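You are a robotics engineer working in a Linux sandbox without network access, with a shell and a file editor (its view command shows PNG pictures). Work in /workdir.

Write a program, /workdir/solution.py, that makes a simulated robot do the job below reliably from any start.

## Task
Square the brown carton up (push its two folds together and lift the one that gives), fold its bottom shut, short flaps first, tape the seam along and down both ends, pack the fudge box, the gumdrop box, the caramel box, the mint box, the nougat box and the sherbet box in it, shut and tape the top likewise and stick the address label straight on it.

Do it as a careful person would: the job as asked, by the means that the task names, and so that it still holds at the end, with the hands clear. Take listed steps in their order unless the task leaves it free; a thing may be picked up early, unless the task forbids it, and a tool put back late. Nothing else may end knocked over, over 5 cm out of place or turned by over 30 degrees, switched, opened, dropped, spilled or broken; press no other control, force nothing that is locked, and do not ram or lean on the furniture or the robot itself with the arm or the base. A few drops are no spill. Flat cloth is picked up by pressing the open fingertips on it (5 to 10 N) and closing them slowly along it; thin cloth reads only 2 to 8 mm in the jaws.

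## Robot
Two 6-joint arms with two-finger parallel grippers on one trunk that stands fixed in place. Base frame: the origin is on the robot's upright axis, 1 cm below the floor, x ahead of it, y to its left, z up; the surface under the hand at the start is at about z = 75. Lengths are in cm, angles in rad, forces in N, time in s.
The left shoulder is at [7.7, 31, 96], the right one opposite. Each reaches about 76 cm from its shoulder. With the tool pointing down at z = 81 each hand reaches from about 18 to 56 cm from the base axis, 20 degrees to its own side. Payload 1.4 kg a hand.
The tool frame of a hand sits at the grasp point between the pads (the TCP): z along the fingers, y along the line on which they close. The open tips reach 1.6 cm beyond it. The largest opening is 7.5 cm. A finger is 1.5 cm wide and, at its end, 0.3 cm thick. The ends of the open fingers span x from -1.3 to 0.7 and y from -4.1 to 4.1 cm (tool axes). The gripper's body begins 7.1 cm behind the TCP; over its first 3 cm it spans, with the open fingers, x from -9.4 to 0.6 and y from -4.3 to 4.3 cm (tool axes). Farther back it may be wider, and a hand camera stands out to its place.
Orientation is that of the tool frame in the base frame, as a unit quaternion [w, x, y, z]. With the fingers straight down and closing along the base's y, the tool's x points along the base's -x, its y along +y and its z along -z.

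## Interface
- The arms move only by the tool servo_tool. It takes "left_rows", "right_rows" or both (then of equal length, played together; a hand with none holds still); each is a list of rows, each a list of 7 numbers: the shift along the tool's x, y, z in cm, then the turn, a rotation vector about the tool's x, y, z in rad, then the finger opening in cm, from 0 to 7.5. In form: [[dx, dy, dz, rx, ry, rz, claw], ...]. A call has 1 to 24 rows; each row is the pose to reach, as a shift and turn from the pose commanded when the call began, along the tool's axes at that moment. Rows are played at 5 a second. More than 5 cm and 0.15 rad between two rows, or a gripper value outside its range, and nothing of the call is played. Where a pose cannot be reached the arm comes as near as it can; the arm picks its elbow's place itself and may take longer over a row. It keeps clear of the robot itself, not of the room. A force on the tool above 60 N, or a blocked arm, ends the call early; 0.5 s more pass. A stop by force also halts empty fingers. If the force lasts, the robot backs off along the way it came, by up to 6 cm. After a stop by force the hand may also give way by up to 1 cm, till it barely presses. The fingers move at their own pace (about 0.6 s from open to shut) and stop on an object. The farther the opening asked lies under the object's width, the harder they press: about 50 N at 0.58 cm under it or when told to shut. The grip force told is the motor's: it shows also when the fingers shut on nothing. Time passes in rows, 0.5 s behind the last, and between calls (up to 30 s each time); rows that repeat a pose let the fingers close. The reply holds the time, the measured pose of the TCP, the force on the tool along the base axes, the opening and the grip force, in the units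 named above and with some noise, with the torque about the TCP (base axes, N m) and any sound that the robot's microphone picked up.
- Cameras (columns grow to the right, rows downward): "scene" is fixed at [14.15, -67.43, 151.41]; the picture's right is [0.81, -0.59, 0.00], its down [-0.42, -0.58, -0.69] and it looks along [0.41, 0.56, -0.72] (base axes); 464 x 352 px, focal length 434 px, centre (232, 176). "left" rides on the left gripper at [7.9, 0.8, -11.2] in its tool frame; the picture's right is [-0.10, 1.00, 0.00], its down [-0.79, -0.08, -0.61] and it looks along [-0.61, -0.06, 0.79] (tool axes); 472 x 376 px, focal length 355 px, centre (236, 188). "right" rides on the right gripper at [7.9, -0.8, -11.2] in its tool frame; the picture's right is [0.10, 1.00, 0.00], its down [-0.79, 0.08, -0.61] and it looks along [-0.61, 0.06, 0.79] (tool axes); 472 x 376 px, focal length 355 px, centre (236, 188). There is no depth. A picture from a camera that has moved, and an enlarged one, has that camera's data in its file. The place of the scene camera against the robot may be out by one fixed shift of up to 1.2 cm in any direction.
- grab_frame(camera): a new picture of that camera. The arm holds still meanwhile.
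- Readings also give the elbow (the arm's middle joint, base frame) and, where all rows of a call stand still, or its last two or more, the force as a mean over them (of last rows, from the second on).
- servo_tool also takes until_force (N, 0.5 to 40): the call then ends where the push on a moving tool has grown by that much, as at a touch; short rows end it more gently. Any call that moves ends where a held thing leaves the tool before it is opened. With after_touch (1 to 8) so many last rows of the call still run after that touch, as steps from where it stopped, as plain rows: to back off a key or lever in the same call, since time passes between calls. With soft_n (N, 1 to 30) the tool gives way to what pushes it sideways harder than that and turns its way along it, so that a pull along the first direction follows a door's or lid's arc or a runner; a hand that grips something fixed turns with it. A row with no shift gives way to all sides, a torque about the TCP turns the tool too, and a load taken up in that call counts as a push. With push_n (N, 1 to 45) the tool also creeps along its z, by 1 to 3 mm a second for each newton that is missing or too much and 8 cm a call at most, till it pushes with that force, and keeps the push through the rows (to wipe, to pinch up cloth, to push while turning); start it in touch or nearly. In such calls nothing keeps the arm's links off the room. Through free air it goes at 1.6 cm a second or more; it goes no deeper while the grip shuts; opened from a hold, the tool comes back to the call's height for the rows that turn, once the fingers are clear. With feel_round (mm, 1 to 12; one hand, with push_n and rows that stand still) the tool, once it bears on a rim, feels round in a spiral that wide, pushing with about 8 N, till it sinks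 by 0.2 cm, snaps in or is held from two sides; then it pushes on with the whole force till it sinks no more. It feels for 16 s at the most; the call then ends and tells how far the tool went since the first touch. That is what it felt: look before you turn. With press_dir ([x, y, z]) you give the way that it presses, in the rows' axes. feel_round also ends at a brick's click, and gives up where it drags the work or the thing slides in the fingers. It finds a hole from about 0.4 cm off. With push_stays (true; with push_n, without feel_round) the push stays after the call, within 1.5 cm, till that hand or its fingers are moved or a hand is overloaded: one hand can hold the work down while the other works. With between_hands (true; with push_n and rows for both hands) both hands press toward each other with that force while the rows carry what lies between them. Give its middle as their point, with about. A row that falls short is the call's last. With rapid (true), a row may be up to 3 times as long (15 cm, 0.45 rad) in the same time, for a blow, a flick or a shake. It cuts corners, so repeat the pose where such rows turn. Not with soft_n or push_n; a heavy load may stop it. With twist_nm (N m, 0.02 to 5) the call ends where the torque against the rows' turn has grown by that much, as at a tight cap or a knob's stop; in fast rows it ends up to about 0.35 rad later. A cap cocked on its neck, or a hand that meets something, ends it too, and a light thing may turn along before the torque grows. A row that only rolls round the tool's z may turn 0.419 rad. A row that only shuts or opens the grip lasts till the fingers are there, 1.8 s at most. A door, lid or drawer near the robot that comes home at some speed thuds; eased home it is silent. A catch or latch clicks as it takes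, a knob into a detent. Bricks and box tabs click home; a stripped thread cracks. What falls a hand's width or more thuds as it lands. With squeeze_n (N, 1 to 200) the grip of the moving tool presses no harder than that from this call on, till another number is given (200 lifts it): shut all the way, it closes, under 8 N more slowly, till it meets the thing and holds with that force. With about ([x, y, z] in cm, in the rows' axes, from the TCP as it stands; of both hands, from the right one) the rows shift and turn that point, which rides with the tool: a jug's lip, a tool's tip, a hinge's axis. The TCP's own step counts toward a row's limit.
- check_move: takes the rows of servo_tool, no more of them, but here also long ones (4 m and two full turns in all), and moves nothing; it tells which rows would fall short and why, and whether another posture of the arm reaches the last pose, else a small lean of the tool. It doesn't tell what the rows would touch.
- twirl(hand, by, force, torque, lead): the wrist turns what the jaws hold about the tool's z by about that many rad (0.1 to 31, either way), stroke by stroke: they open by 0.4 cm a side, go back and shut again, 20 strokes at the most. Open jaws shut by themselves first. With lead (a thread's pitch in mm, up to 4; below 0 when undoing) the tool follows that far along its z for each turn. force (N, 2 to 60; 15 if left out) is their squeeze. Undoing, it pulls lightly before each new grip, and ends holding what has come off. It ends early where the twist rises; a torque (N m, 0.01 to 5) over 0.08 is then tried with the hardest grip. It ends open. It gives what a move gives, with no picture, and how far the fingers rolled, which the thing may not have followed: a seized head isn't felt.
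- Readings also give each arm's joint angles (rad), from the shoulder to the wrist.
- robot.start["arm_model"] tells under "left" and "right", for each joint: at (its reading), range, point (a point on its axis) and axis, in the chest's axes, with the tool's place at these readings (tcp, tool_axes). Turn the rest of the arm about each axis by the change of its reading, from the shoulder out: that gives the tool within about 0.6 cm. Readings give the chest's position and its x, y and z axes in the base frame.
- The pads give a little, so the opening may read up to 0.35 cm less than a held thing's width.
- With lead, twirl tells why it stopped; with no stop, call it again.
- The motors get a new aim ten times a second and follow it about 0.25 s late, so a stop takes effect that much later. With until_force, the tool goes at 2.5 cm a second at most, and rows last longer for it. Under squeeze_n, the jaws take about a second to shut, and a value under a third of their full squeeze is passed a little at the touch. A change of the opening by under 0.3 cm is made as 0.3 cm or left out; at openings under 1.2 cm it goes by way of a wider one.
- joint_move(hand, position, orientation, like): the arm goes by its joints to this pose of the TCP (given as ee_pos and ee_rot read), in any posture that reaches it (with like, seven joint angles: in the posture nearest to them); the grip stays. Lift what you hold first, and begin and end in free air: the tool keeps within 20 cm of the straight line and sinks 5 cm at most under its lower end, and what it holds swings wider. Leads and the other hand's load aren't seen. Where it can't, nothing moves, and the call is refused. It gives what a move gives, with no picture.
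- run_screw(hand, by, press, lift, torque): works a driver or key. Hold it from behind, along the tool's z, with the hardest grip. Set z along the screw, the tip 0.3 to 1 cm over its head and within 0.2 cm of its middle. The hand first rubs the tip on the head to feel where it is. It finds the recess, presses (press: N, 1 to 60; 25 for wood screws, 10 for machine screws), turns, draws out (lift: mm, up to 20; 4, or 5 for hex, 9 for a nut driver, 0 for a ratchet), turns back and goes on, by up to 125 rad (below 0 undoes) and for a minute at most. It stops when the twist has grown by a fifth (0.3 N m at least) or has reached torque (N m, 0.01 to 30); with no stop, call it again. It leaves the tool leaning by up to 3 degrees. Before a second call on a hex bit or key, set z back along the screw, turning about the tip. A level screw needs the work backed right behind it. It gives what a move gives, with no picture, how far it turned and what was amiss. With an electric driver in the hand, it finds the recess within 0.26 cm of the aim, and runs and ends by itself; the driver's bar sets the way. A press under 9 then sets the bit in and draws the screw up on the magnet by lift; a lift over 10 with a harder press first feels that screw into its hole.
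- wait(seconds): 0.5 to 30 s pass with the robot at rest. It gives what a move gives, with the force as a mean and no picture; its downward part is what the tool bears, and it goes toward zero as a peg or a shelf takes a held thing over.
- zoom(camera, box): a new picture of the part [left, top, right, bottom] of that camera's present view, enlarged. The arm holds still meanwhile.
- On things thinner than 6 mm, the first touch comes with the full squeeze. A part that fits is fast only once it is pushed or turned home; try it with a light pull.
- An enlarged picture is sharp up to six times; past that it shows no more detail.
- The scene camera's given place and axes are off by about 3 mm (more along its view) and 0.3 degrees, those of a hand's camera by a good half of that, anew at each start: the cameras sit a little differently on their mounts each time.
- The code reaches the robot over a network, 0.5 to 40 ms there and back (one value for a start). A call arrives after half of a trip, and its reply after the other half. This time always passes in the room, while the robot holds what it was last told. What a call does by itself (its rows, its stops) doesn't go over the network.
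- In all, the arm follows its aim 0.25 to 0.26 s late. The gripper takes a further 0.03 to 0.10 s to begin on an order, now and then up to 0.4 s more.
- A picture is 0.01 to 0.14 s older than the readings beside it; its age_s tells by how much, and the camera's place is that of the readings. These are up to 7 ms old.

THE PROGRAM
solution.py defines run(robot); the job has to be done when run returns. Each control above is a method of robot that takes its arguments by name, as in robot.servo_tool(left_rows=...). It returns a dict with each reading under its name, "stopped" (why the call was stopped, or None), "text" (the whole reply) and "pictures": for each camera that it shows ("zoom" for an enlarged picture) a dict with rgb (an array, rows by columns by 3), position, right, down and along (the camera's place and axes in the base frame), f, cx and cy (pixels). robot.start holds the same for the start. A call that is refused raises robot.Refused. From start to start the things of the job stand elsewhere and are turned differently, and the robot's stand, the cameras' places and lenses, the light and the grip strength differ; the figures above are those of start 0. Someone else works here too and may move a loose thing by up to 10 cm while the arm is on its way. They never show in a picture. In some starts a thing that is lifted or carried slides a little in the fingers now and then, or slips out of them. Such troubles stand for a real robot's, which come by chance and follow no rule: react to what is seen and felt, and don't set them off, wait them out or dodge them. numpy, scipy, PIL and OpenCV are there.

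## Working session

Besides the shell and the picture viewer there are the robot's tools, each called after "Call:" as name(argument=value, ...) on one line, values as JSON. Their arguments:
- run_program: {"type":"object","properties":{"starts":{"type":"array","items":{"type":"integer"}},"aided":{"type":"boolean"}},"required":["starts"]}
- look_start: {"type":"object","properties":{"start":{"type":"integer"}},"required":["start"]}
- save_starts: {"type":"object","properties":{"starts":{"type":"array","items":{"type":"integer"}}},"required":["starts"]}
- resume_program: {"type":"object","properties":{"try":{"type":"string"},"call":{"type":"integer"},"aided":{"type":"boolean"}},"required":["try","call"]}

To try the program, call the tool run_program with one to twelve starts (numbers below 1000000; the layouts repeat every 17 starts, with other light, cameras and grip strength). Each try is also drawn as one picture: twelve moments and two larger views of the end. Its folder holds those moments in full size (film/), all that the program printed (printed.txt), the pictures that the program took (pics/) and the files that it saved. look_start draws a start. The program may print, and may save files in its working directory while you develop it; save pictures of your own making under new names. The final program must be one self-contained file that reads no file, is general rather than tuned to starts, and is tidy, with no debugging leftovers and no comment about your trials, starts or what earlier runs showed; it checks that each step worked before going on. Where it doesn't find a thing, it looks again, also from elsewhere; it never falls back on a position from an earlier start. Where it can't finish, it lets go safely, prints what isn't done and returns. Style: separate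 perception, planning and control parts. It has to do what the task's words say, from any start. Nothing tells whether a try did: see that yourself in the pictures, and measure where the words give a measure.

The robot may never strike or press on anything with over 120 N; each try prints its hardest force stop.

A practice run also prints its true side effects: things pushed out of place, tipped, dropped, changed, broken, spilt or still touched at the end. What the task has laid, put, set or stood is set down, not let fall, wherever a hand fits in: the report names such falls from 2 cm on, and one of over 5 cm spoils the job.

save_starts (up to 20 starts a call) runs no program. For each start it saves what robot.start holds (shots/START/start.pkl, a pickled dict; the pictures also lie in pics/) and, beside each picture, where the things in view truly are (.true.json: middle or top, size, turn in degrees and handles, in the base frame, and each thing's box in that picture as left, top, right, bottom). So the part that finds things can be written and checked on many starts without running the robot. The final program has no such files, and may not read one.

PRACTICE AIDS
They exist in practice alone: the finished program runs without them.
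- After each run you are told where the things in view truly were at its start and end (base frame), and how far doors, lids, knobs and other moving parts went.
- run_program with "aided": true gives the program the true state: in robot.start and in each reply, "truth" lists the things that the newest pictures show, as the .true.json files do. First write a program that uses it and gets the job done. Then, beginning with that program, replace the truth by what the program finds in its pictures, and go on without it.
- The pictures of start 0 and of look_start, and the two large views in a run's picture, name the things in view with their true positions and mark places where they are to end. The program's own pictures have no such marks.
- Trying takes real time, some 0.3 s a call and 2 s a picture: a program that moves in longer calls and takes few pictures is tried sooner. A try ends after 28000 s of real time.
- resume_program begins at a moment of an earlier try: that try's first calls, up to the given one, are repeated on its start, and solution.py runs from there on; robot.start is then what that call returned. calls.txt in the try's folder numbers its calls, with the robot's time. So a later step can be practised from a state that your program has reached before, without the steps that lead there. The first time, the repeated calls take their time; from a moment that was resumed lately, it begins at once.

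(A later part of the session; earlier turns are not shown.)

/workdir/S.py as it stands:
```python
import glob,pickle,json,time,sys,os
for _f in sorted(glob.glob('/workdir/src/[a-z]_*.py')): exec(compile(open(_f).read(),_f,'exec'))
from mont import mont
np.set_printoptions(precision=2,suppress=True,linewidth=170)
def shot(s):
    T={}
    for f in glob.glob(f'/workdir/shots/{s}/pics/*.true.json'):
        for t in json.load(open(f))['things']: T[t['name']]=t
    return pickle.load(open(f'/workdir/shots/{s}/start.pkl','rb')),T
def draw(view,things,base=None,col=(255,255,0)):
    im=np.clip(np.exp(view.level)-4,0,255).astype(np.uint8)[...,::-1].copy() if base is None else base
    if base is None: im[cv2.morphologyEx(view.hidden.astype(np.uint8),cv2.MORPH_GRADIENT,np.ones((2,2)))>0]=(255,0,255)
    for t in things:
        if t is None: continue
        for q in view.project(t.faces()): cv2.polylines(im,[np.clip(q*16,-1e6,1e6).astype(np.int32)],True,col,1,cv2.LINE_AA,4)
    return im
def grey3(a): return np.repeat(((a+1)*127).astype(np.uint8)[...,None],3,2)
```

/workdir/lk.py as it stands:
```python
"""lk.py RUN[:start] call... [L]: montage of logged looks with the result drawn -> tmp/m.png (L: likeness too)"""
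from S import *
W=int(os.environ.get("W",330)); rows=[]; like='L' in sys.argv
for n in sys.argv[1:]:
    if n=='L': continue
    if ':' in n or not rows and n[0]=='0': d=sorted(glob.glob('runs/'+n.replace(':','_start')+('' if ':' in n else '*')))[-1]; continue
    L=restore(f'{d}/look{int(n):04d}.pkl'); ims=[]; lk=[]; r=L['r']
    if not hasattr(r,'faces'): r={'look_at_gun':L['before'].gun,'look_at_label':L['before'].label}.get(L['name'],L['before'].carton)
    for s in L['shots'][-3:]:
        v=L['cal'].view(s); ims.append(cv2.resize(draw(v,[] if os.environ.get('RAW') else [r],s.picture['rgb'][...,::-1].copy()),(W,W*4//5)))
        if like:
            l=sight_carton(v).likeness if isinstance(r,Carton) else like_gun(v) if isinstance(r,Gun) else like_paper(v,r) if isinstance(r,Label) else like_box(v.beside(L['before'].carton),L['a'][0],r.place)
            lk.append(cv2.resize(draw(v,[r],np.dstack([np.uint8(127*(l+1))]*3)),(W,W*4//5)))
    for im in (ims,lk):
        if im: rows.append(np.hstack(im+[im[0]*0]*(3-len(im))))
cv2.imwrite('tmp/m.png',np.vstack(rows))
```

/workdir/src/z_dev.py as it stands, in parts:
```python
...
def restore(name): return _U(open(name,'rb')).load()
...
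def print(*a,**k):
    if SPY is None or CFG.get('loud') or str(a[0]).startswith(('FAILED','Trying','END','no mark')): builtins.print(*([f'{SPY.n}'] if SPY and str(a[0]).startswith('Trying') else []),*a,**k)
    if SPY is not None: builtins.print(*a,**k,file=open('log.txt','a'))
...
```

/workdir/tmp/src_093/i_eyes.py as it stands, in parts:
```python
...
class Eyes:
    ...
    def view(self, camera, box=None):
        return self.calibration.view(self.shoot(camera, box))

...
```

View /workdir/tmp/m.png

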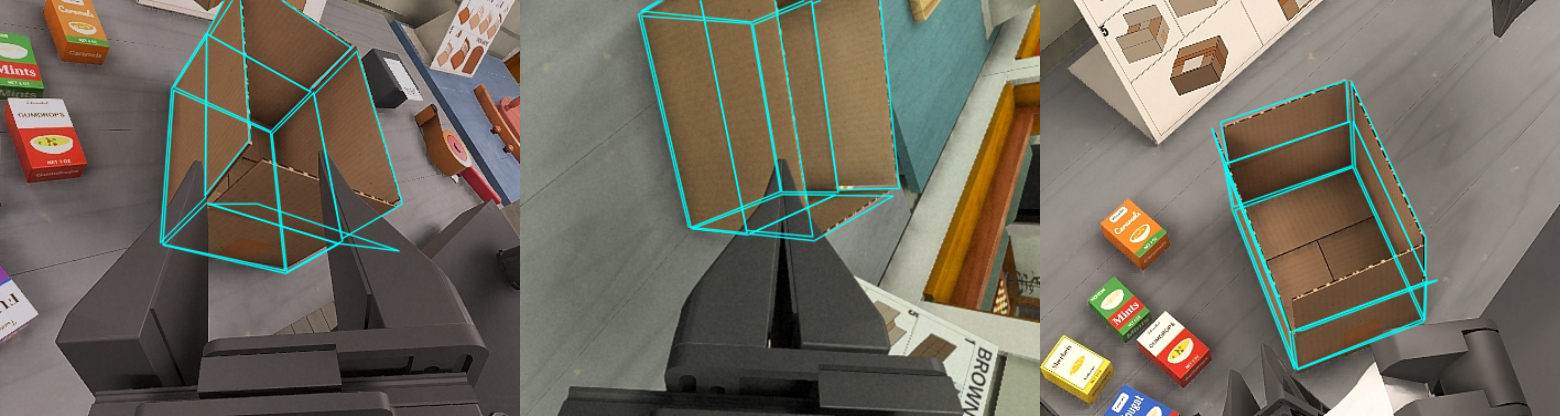

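```bash
cd /workdir && export PYTHONPATH=$PYTHONPATH:. OMP_NUM_THREADS=1 OPENBLAS_NUM_THREADS=1; ./show stands_bottom_up look_at_tape glance plan_views tape_share; grep -n "^def \|^class \|    def " src/e_find.py src/i_eyes.py src/f_planning.py | cut -d: -f3 | tr -d '\n' | sed 's/def //g; s/(self, /(/g' ; echo; cat tmp/rc.py; cat > tmp/l1.py <<'E'
from S import *
L=restore('runs/095_start12/look0520.pkl'); c=L['r']
views=[L['cal'].view(s) if hasattr(L['cal'],'view') else None for s in L['shots']]
print(L['k'].keys())
E
sed -n '/^#18/,$p' runs/094_start11/log.txt | grep -E "tape|see" | cut -c1-170
```

```text
# e_find.py
def stands_bottom_up(carton, views):
    """Its outline is then much the same as on its side, but the tape is on top."""
    return (tape_depths(replace(carton, lying=False, other_end_shut=False), views)[3:-3] > 0.15).sum() > 4
# i_eyes.py
    def look_at_tape(self):
        """Whether tape shows wherever the seam's line can be seen."""
        carton = self.place.carton
        views = [self.close_up(carton.point(0, 0, carton.top - 3), 36)]
        for hand in HANDS:
            outward = carton.way(SIDE[hand], 0, 0)
            views += self.glance(hand, carton.point(SIDE[hand] * 8, 0, carton.top), (25, 42), steepness=15, side=outward + 0.7 * UP)
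        depths = tape_depths(carton, views)
        print('   tape', np.round(depths * 100))
        return not (depths < 0.08).any()
# i_eyes.py
    def glance(self, hand, target, distances, unlike=(), steepness=35, side=None):
        """Views of the target from a handy posture: one, or none if there is no way.

        If it can, the camera keeps away from the views `unlike`, and on the given `side` of the target.
        """
        hands, room = self.hands, room_of(self.place)
        if hands.busy(hand) or hands.load[hand] is not None:
            return []
        arm, (middles, radii) = hands.arm[hand], hands.balls(OTHER[hand])
        room = replace(room, balls=(middles, radii - 3.5 * hands.busy(OTHER[hand])))
        joints = viewpoints(hand, arm, target, distances, room, steepness)
        if not len(joints):
            return []
        cost = norm((joints - hands.joints(hand)) * [1.5, 1, 1, 1, 1, 0.7])
        sights = unit(place_of(arm.tool(joints) @ hand_camera(hand)) - target)
        if side is not None:
            cost += 8 * norm(sights - unit(side))
        for view in unlike:
            cost += 6 * ramp(norm(sights - unit(place_of(view.frame) - target)), 0.6, 0)
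        middles, radii = arm.balls(joints, 0)
        scene_line = np.linspace(target, place_of(self.overview.frame), 20)
        cost += 3 * ramp((cdist(middles.reshape(-1, 3), scene_line).min(1).reshape(-1, len(radii)) - radii).min(1), 16, 0)
        for index in np.argsort(cost)[:3]:
            with contextlib.suppress(Trouble):
                hands.travel(hand, joints[index], room)
                return [self.view(hand)]
        return []
like_tint(view, tint, tolerance, palest=0.5, deepest=2.)sight_carton(view)patches(mask, least)find_flat_carton(view, table)carton_spread(expected, given, wider)fit_carton(expected, spread, sightings)like_hue(view, hue, least=0.3, tolerance=22)best_contrast(guesses, views, images, inside, outside)best_views(thing, views, most=5)    worth(view)fit_seed(seed, spread, views, likeness)around(thing, reach, step, yaws)ring(radius, height, count=8)like_box(view, name, place)find_box(name, expected, reach, views, others)like_gun(view)find_gun(expected, reach, views)like_paper(view, label)find_label(expected, reach, views)find_laid_label(expected, views)tape_depths(carton, views)stands_bottom_up(carton, views)find_edge(start, yaw, distances, length, views)class Eyes    __init__(hands, place)    shoot(camera, box=None)    view(camera, box=None)    close_up(point, size)    tour(hand, targets, distances, room)    glance(hand, target, distances, unlike=(), steepness=35, side=None)    survey(self)    find_carton_roughly(self)    find_things(views)    find_furniture(views)    look_at_carton(hands=HANDS, or_else=(), **spread)    look_for(thing, find, hands, height)    look_at_box(name)    check_boxes(self)    look_at_gun(self)    look_at_label(self)    look_at_laid_label(expected)    look_at_tape(self)    still_there(hand, thing, likeness)class Room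    plus(blocks=(), grasped=(), spare=0.)    clearances(middles, radii)    apart(middles, radii)rate_paths(arm, paths, rooms, gap, touching=2, load=None)best_of(comfort, what)plan_route(arm, start, goal, room, gap, load)    slack(corners)viewpoints(hand, arm, target, distances, room, steepness=45)spread_out(choices, start)room_of(place, *without)plan_stroke(arm, points, rooms, pointing, gap=0., steadiness=3.)plan_touch(arm, frames, rooms, force, quality=tip_grip, least=0.)plan_hold(arm, point, room, force, height, least=0.)
"""replay logged carton looks with the present fit: rc.py RUN.."""
from tmp.lc import *
def flaps_true(L,c):
    t=true_carton(L['truth']); R=L['G'][:3,:3]@true_carton.R; A=t[3]; e='t' if c.other_end_shut else 'b'; o={}
    for w,v in (('f',R[:,1]),('b',-R[:,1]),('r',R[:,0]),('l',-R[:,0])):
        n=max(FLAPS,key=lambda n:-c.hinge(n)[:3,1]@v); o[n]=A.get(w+e,np.nan)
    return o
def one(p):
    L=restore(p)
    if L.get('name')!='look_at_carton': return
    t=truth_of(L); b=L['before'].carton; k={a:v for a,v in L['k'].items() if a!='or_else'}
    if t is None: return
    if b.other_end_shut: b=replace(b,corner=t.corner)
    ends=[i for i,s in enumerate(L['shots']) if s.camera=='scene']
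    for j,w in enumerate((1,2,4)):
        e=ends[min(j,len(ends)-1)]; S=[sight_carton(L['cal'].view(s)) for s in [s for s in L['shots'][:e] if s.camera!='scene'][-4:]+[L['shots'][e]]]
        for x in (b,*L['k'].get('or_else',())):
            c=fit_carton(x,carton_spread(x,k,w),S)
            if c: break
        if c: break
    tag=p[5:].replace('_start',':').replace('/look','@')[:-4]
    if not c: return tag,w,None,None
    M=np.sum([misfit(c,s) for s in S],0); F=flaps_true(L,c)
    return tag,w,M[0]/M[1],np.array([np.hypot(c.x-t.x,c.y-t.y),c.yaw-t.yaw,c.corner-t.corner]+[getattr(c,n)-F[n] for n in FLAPS])
if __name__=='__main__':
    R=[r for r in Pool(2).map(one,sorted(p for a in sys.argv[1:] for p in glob.glob(f'runs/{a.replace(":","_start")}{"" if ":" in a else "*"}/look*.pkl')),1) if r]
    E=np.abs([r[3] for r in R if r[2] is not None]); print(len(R),'err pct 50/90',np.nanpercentile(E,[50,90],axis=0).round(1).tolist())
    for r in R:
        if r[2] is None: print(r[0],'rejected',end='; ')
        elif r[1]>1 or r[2]>.05 or (np.abs(r[3])>[1,3.5,5,7,9,7,9]).any(): print(r[0],'w',r[1],'%.2f'%r[2],r[3].round(1))
  922 see(41.7,-6.4,-38) c89 N78 R102 F90 L87 | T(41.5,-6.3,-39) t0 c88 bt90 ft90 lt90 rt90
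  983 see(41.9,-6.9,-38) c89 N78 R102 F90 L87 | T(41.7,-6.7,-38) t0 c88 bt90 ft90 lt90 rt90
  1044 see(42.9,-7.0,-35) c89 N79 R102 F82 L87 | T(42.6,-7.0,-35) t0 c88 bt90 ft90 lt90 rt90
FAILED tape the top 1044 Trouble('it did not work in several tries') until:2139 < shape:2144 < tape:2829 < run:3072
```

```bash
cd /workdir && export PYTHONPATH=$PYTHONPATH:. OMP_NUM_THREADS=1 OPENBLAS_NUM_THREADS=1; ./show tape_depths; grep -h "   tape" runs/094_start*/log.txt | cut -c1-120; time python tmp/rc.py 094 095; W=520 python lk.py 094:11 922
```

```text
# e_find.py
def tape_depths(carton, views):
    """How much deeper the brown is on the seam's line than beside it: up the right end, along the top, down the left.

    Glare can wash it out, so the clearest view counts. It is NaN where no view shows it.
    """
    downs = np.array([3.5, 2.5, 1.5])
    points = np.vstack([vec(carton.end, 0, carton.top - downs), vec(np.linspace(10.5, -10.5, 8), 0, carton.top),
                        vec(-carton.end, 0, carton.top - downs[::-1])])
    normals = np.repeat([X, UP, -X], (3, 8, 3), 0) @ carton.frame[:3, :3].T
    points = apply(carton.frame, points[:, None] + vec(0, [-1, -0.6, 0.6, 1, -6, -5, 5, 6], 0))
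    depths = np.full(len(points), np.nan)
    for view in views:
        pixels = view.project(points)
        depth = view.sample(view.tint, pixels) @ unit(view.brown)
        shown = (view.shows(pixels) & ~view.sample(view.hidden, pixels) & (depth > 0.15)).all(1)
        shown &= (unit(place_of(view.frame) - points[:, 0]) * normals).sum(1) > 0.4
        depths = np.fmax(depths, np.where(shown, depth[:, :4].mean(1) - depth[:, 4:].mean(1), np.nan))
    return depths
   tape [nan nan nan 72. 69. 72. 76. 75. 71. 67. 69. 40. 38. 36.]
   tape [nan nan nan 53. 48. 47. 47. 48. 46. 46. 45. 67. 65. 62.]
   tape [nan nan 23. 66. 67. 62. 57. 59. 57. 58. 58. 33. 33. 33.]
   tape [nan nan nan 59. 66. 67. 58. 58. 61. 58. 69. 34. 34. 35.]
   tape [nan nan nan 60. 56. 44. 44. 43. 41. 55. 54. 71. 69. 67.]
   tape [nan 25. 27. 50. 47. 49. 33. 29. 22. 13.  2. 41. 39. 40.]
   tape [nan nan nan 44. 41. 39. 36. 31. 25. 15. 50. 50. 49. 47.]
   tape [nan nan nan 52. 49. 45. 39. 36. 37. 34. 46. 42. 38. 36.]
   tape [nan nan nan 59. 54. 53. 52. 46. 41. 43. -1.  0.  0.  0.]
   tape [nan nan nan 62. 58. 55. 54. 51. 45. 48. 47. 40. 40. 36.]
   tape [28. 27. 29. 58. 54. 49. 45. 38. 36. 49. 51. 45. 45. 47.]
215 err pct 50/90 [[0.2, 0.4, 0.2, 0.7, 0.5, 0.9, 0.7], [0.4, 1.4, 1.0, 2.6, 7.2, 2.8, 3.0]]
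094:11@0480 w 1 0.02 [ 0.2  0.3 -1.7 -9.9  1.7 -0.3  0.2]
094:11@0501 w 1 0.02 [ 0.1 -0.3  0.4 -9.9  1.7 -0.3  0.3]
094:11@0514 w 1 0.05 [ 0.2 -0.1  0.   nan -0.1 -1.2  1.5]
094:11@0779 w 1 0.05 [ 0.5  0.9 -0.  -0.7  1.5  0.1 -5.2]
094:11@0788 w 1 0.05 [ 0.3 -0.1 -0.  -0.2 10.1  2.6 -7.6]
094:11@0808 w 1 0.01 [ 0.8 -0.4  0.  -0.2  5.3 12.9 -2. ]
094:11@0825 w 1 0.01 [ 0.2 -0.2  0.1  0.2 15.1 10.  -1.6]
094:11@0846 w 1 0.01 [ 0.3  0.   0.   1.6 13.9 -0.9 -1.7]
094:11@0861 w 1 0.02 [ 0.1  1.2  0.1  1.  13.9 -0.7 -1.6]
094:11@0922 w 1 0.01 [  0.2   0.5   0.  -12.5  12.4 -10.3  -3.1]
094:11@0983 w 1 0.01 [  0.2   0.3  -0.  -13.3  12.4  -0.3  -3.1]
094:11@1044 w 1 0.02 [ 0.3  0.4  0.  -9.2 12.4 -0.3 -3.1]
094:12@0480 w 2 0.03 [ 0.1 -0.1 -0.3 -0.3  7.2 -1.3  0.3]
094:13@0738 w 1 0.02 [ 0.2 -0.1  0.   0.3 14.5  2.  -1.5]
094:13@0759 w 1 0.00 [ 0.   0.2  0.   4.4 13.   1.1 -1.5]
094:13@0820 w 1 0.01 [ 0.   0.   0.  -0.2 11.3 -0.3 -1.5]
094:13@0830 w 1 0.01 [ 0.1  0.8  0.1 -0.2 11.3 -0.3 -1.5]
094:13@0879 w 1 0.01 [ 0.   0.2  0.1 -0.2 11.4 -0.1 -1.4]
094:16@0362 w 1 0.02 [ 1.1 -2.3 -1.3 -5.5  6.3  3.2  4. ]
094:16@0370 w 1 0.05 [ 1.2 -8.3  5.2 -8.   6.4 -0.1  4.1]
094:7@0542 w 1 0.01 [ 0.2  0.9  0.1 -0.3  1.3 -8.7  1.1]
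094:7@0563 w 1 0.00 [ 0.3  0.2  0.  -0.3  1.3 -8.7  1.1]
094:9@0514 w 1 0.03 [ 4.7 -0.8  0.6 -1.3  0.2 -0.3 -0.7]
094:9@0529 w 1 0.04 [ 4.6  0.4 -0.6 -1.3  0.3 -0.3 -0.7]
094:9@0542 w 1 0.07 [ 0.3 -1.2  0.7 -1.3  0.3 -0.2 -0.2]
real	1m42.022s
user	3m12.357s
sys	0m7.731s
```

View /workdir/tmp/m.png

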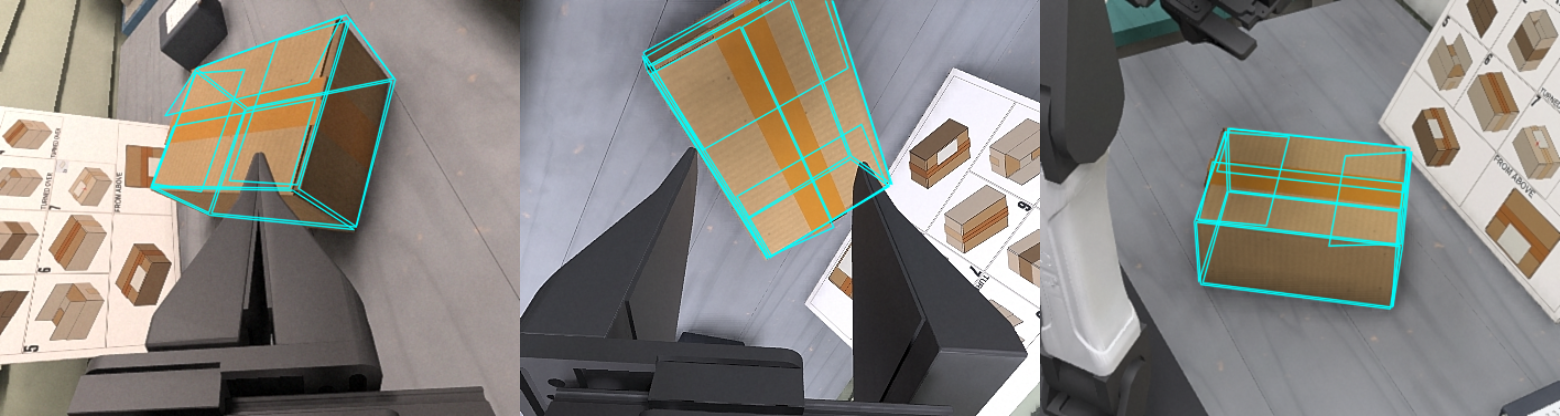

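```bash
cd /workdir && sed -n '/^#5/,$p' runs/094_start16/log.txt | cut -c1-150 | head -16; for s in 6 7 8 9 11 12 13 15; do echo "== $s"; sed -n '/^#5/,/^#6/p' runs/094_start$s/log.txt | grep -E "see" | cut -c1-120; done; grep -l -- "43. -1" runs/094*/log.txt
```

```text
#5 fold the short @327 6s
   330 . take_flap:6 | l tip -7.8 9.4 25.5 lag 0.1 -0.2 0.1 F 0 -0 1 g4.5
   333 . crease:4 | l tip -6.9 0.9 23.1 lag -1.5 1.1 -4.5 F -3 -1 10 g0.3
   335 . crease:6 | l tip -7.7 2.7 22.6 lag 0.0 0.2 -0.2 F 0 0 -1 g0.3
   337 . unpinch:3 | l tip -7.7 0.1 24.2 lag 0.0 -0.0 -0.0 F 2 -0 -0 g4.5
  342 see(41.7,-8.0,-32) c89 R100 F35 L99 | T(41.7,-7.9,-31) t0 c88 bb35 lb95 rb94
   345 . press_flap:8 | l tip -2.3 3.1 12.4 lag 0.0 0.0 0.0 F 0 1 1 g0.0
   347 . press_flap:10 | l tip -0.0 1.1 26.5 lag 0.1 -0.1 0.0 F 0 0 -1 g0.0
  352 see(37.6,-13.8,-28) c89 N-4 R100 F37 L99 | T(37.5,-14.2,-28) t0 c88 bb35 lb95 rb94
   355 . press_flap:8 | l tip -4.4 3.9 12.3 lag -0.0 -0.0 -0.1 F 1 -0 1 g0.0
   357 . press_flap:10 | l tip 0.2 1.2 26.4 lag -0.0 -0.2 0.2 F -3 1 -2 g0.0
  362 see(34.4,-18.9,-27) c86 N-7 R100 F38 L99 | T(34.4,-20.0,-24) t0 c88 bb35 lb95 rb94
   365 . press_flap:8 | l tip -4.3 4.5 11.2 lag 0.1 -0.0 0.1 F 0 0 1 g0.0
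   367 . press_flap:10 | l tip 0.6 1.1 26.4 lag -0.0 -0.1 0.2 F -4 3 -2 g0.0
  370 see(32.0,-24.3,-29) c93 N-9 R100 F35 L99 | T(31.8,-25.5,-20) t0 c88 bb35 lb95 rb94
FAILED fold the long bottom flaps 370 Trouble('it did not work in several tries') until:2139 < shape:2144 < fold_far_flap:2721 < fold_long_bottom_flap
== 6
  387 see(41.5,-7.1,-39) c87 R97 F43 L96 | T(41.4,-6.9,-39) t0 c88 bb42 lb95 rb96
  398 see(41.1,-8.1,-39) c88 R97 F55 L96 | T(41.1,-8.0,-39) t0 c88 bb53 lb95 rb96
  412 see(42.8,-5.6,-42) c88 N32 R97 F55 L96 | T(42.7,-5.7,-42) t0 c88 bb53 fb30 lb95 rb96
  434 see(42.4,-5.4,-40) c88 N54 R97 F55 L96 | T(42.3,-5.5,-40) t0 c88 bb54 fb53 lb95 rb95
== 7
  435 see(41.3,-8.4,-36) c88 R97 F33 L95 | T(41.3,-8.6,-35) t0 c88 bb36 lb94 rb96
  445 see(41.2,-9.4,-34) c89 N-2 R97 F53 L95 | T(41.2,-9.6,-33) t0 c88 bb53 lb94 rb96
  461 see(43.1,-5.5,-42) c87 N29 R97 F53 L95 | T(43.2,-5.7,-43) t0 c88 bb52 fb30 lb94 rb96
  482 see(42.9,-5.5,-40) c87 N50 R97 F54 L95 | T(42.8,-5.8,-41) t0 c88 bb54 fb53 lb94 rb96
== 8
  408 see(40.2,-7.6,-34) c88 R101 F35 L98 | T(40.2,-7.7,-34) t0 c88 bb35 lb99 rb96
  418 see(39.4,-8.6,-33) c88 R101 F54 L98 | T(39.4,-8.8,-33) t0 c88 bb53 lb98 rb96
  434 see(42.7,-6.2,-40) c87 N32 R101 F54 L98 | T(42.7,-6.3,-40) t0 c88 bb53 fb33 lb98 rb96
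  455 see(42.5,-6.0,-39) c88 N51 R101 F54 L98 | T(42.6,-6.1,-39) t0 c88 bb54 fb53 lb98 rb96
== 9
  345 see(44.8,-13.5,-40) c88 R90 F42 L96 | T(44.9,-13.6,-40) t0 c88 bb40 lb99 rb91
  356 see(44.6,-13.6,-39) c89 N-2 R90 F53 L96 | T(44.6,-13.9,-40) t0 c88 bb53 lb99 rb91
  371 see(46.2,-12.1,-46) c90 N30 R90 F53 L96 | T(46.1,-12.1,-46) t0 c91 bb53 fb30 lb99 rb91
  392 see(46.2,-12.0,-45) c90 N54 R90 F55 L96 | T(45.9,-12.2,-45) t0 c90 bb54 fb53 lb99 rb91
== 11
  371 see(40.0,-7.6,-36) c89 N-2 R92 F36 L93 | T(40.1,-7.7,-35) t0 c88 bb37 lb93 rb91
  381 see(39.5,-8.6,-35) c88 R92 F55 L93 | T(39.6,-8.6,-35) t0 c88 bb53 lb93 rb91
  399 see(41.4,-6.2,-42) c88 N32 R92 F55 L93 | T(41.3,-6.1,-42) t0 c88 bb52 fb31 lb93 rb91
  420 see(40.7,-6.6,-41) c88 N53 R92 F53 L93 | T(40.7,-6.5,-41) t0 c88 bb53 fb53 lb93 rb91
== 12
  348 see(41.1,-8.7,-34) c87 N-2 R102 F35 L95 | T(41.2,-8.6,-35) t0 c88 bb34 lb94 rb95
  359 see(40.7,-9.5,-35) c88 N-2 R102 F55 L95 | T(40.7,-9.7,-35) t0 c88 bb53 ft2 lb94 rb95
  375 see(43.0,-6.0,-43) c87 N29 R102 F55 L95 | T(43.0,-6.1,-43) t0 c88 bb53 fb30 lb94 rb95
  396 see(42.2,-6.4,-40) c88 N52 R102 F54 L95 | T(42.2,-6.5,-40) t0 c88 bb54 fb53 lb94 rb95
== 13
  321 see(41.7,-7.2,-41) c88 R94 F43 L95 | T(41.7,-7.1,-41) t0 c88 bb42 lb96 rb94
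  332 see(41.8,-7.6,-41) c88 R94 F54 L95 | T(41.7,-7.6,-41) t0 c88 bb53 lb96 rb94
  347 see(42.6,-6.1,-44) c88 N30 R94 F54 L95 | T(42.5,-6.2,-44) t0 c88 bb53 fb29 lb95 rb94
  368 see(42.5,-6.0,-43) c88 N54 R94 F55 L95 | T(42.4,-6.2,-43) t0 c88 bb54 fb53 lb95 rb94
== 15
  303 see(41.3,-6.3,-43) c90 R87 F41 L96 | T(41.1,-6.2,-42) t0 c90 bb42 lb95 rb87
  314 see(41.2,-6.3,-44) c90 R87 F55 L96 | T(41.0,-6.5,-42) t0 c89 bb53 lb95 rb88
  328 see(41.4,-6.0,-41) c90 N31 R87 F55 L96 | T(41.2,-6.0,-41) t0 c90 bb52 fb29 lb95 rb88
  349 see(41.7,-5.5,-41) c89 N59 R87 F58 L96 | T(41.5,-5.6,-41) t0 c89 bb54 fb53 lb95 rb88
runs/094_start8/log.txt
```

```bash
cd /workdir && cat dev.json && wc -l src/* && ls runs | tail -20
```

```text
{"split":["roll_over"],"until":10}
   163 src/a_geometry.py
   137 src/b_arm.py
   223 src/c_things.py
   230 src/d_vision.py
   100 src/d_w_calib.py
   225 src/e_find.py
   174 src/f_planning.py
   447 src/g_plans.py
   180 src/h_control.py
   217 src/i_eyes.py
   833 src/j_job.py
   165 src/z_dev.py
  3094 total
092_start0
092_start1
092_start14
092_start16
093_start11
093_start16
093_start6
094_start0
094_start1
094_start11
094_start12
094_start13
094_start14
094_start15
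094_start16
094_start6
094_start7
094_start8
094_start9
095_start12
```

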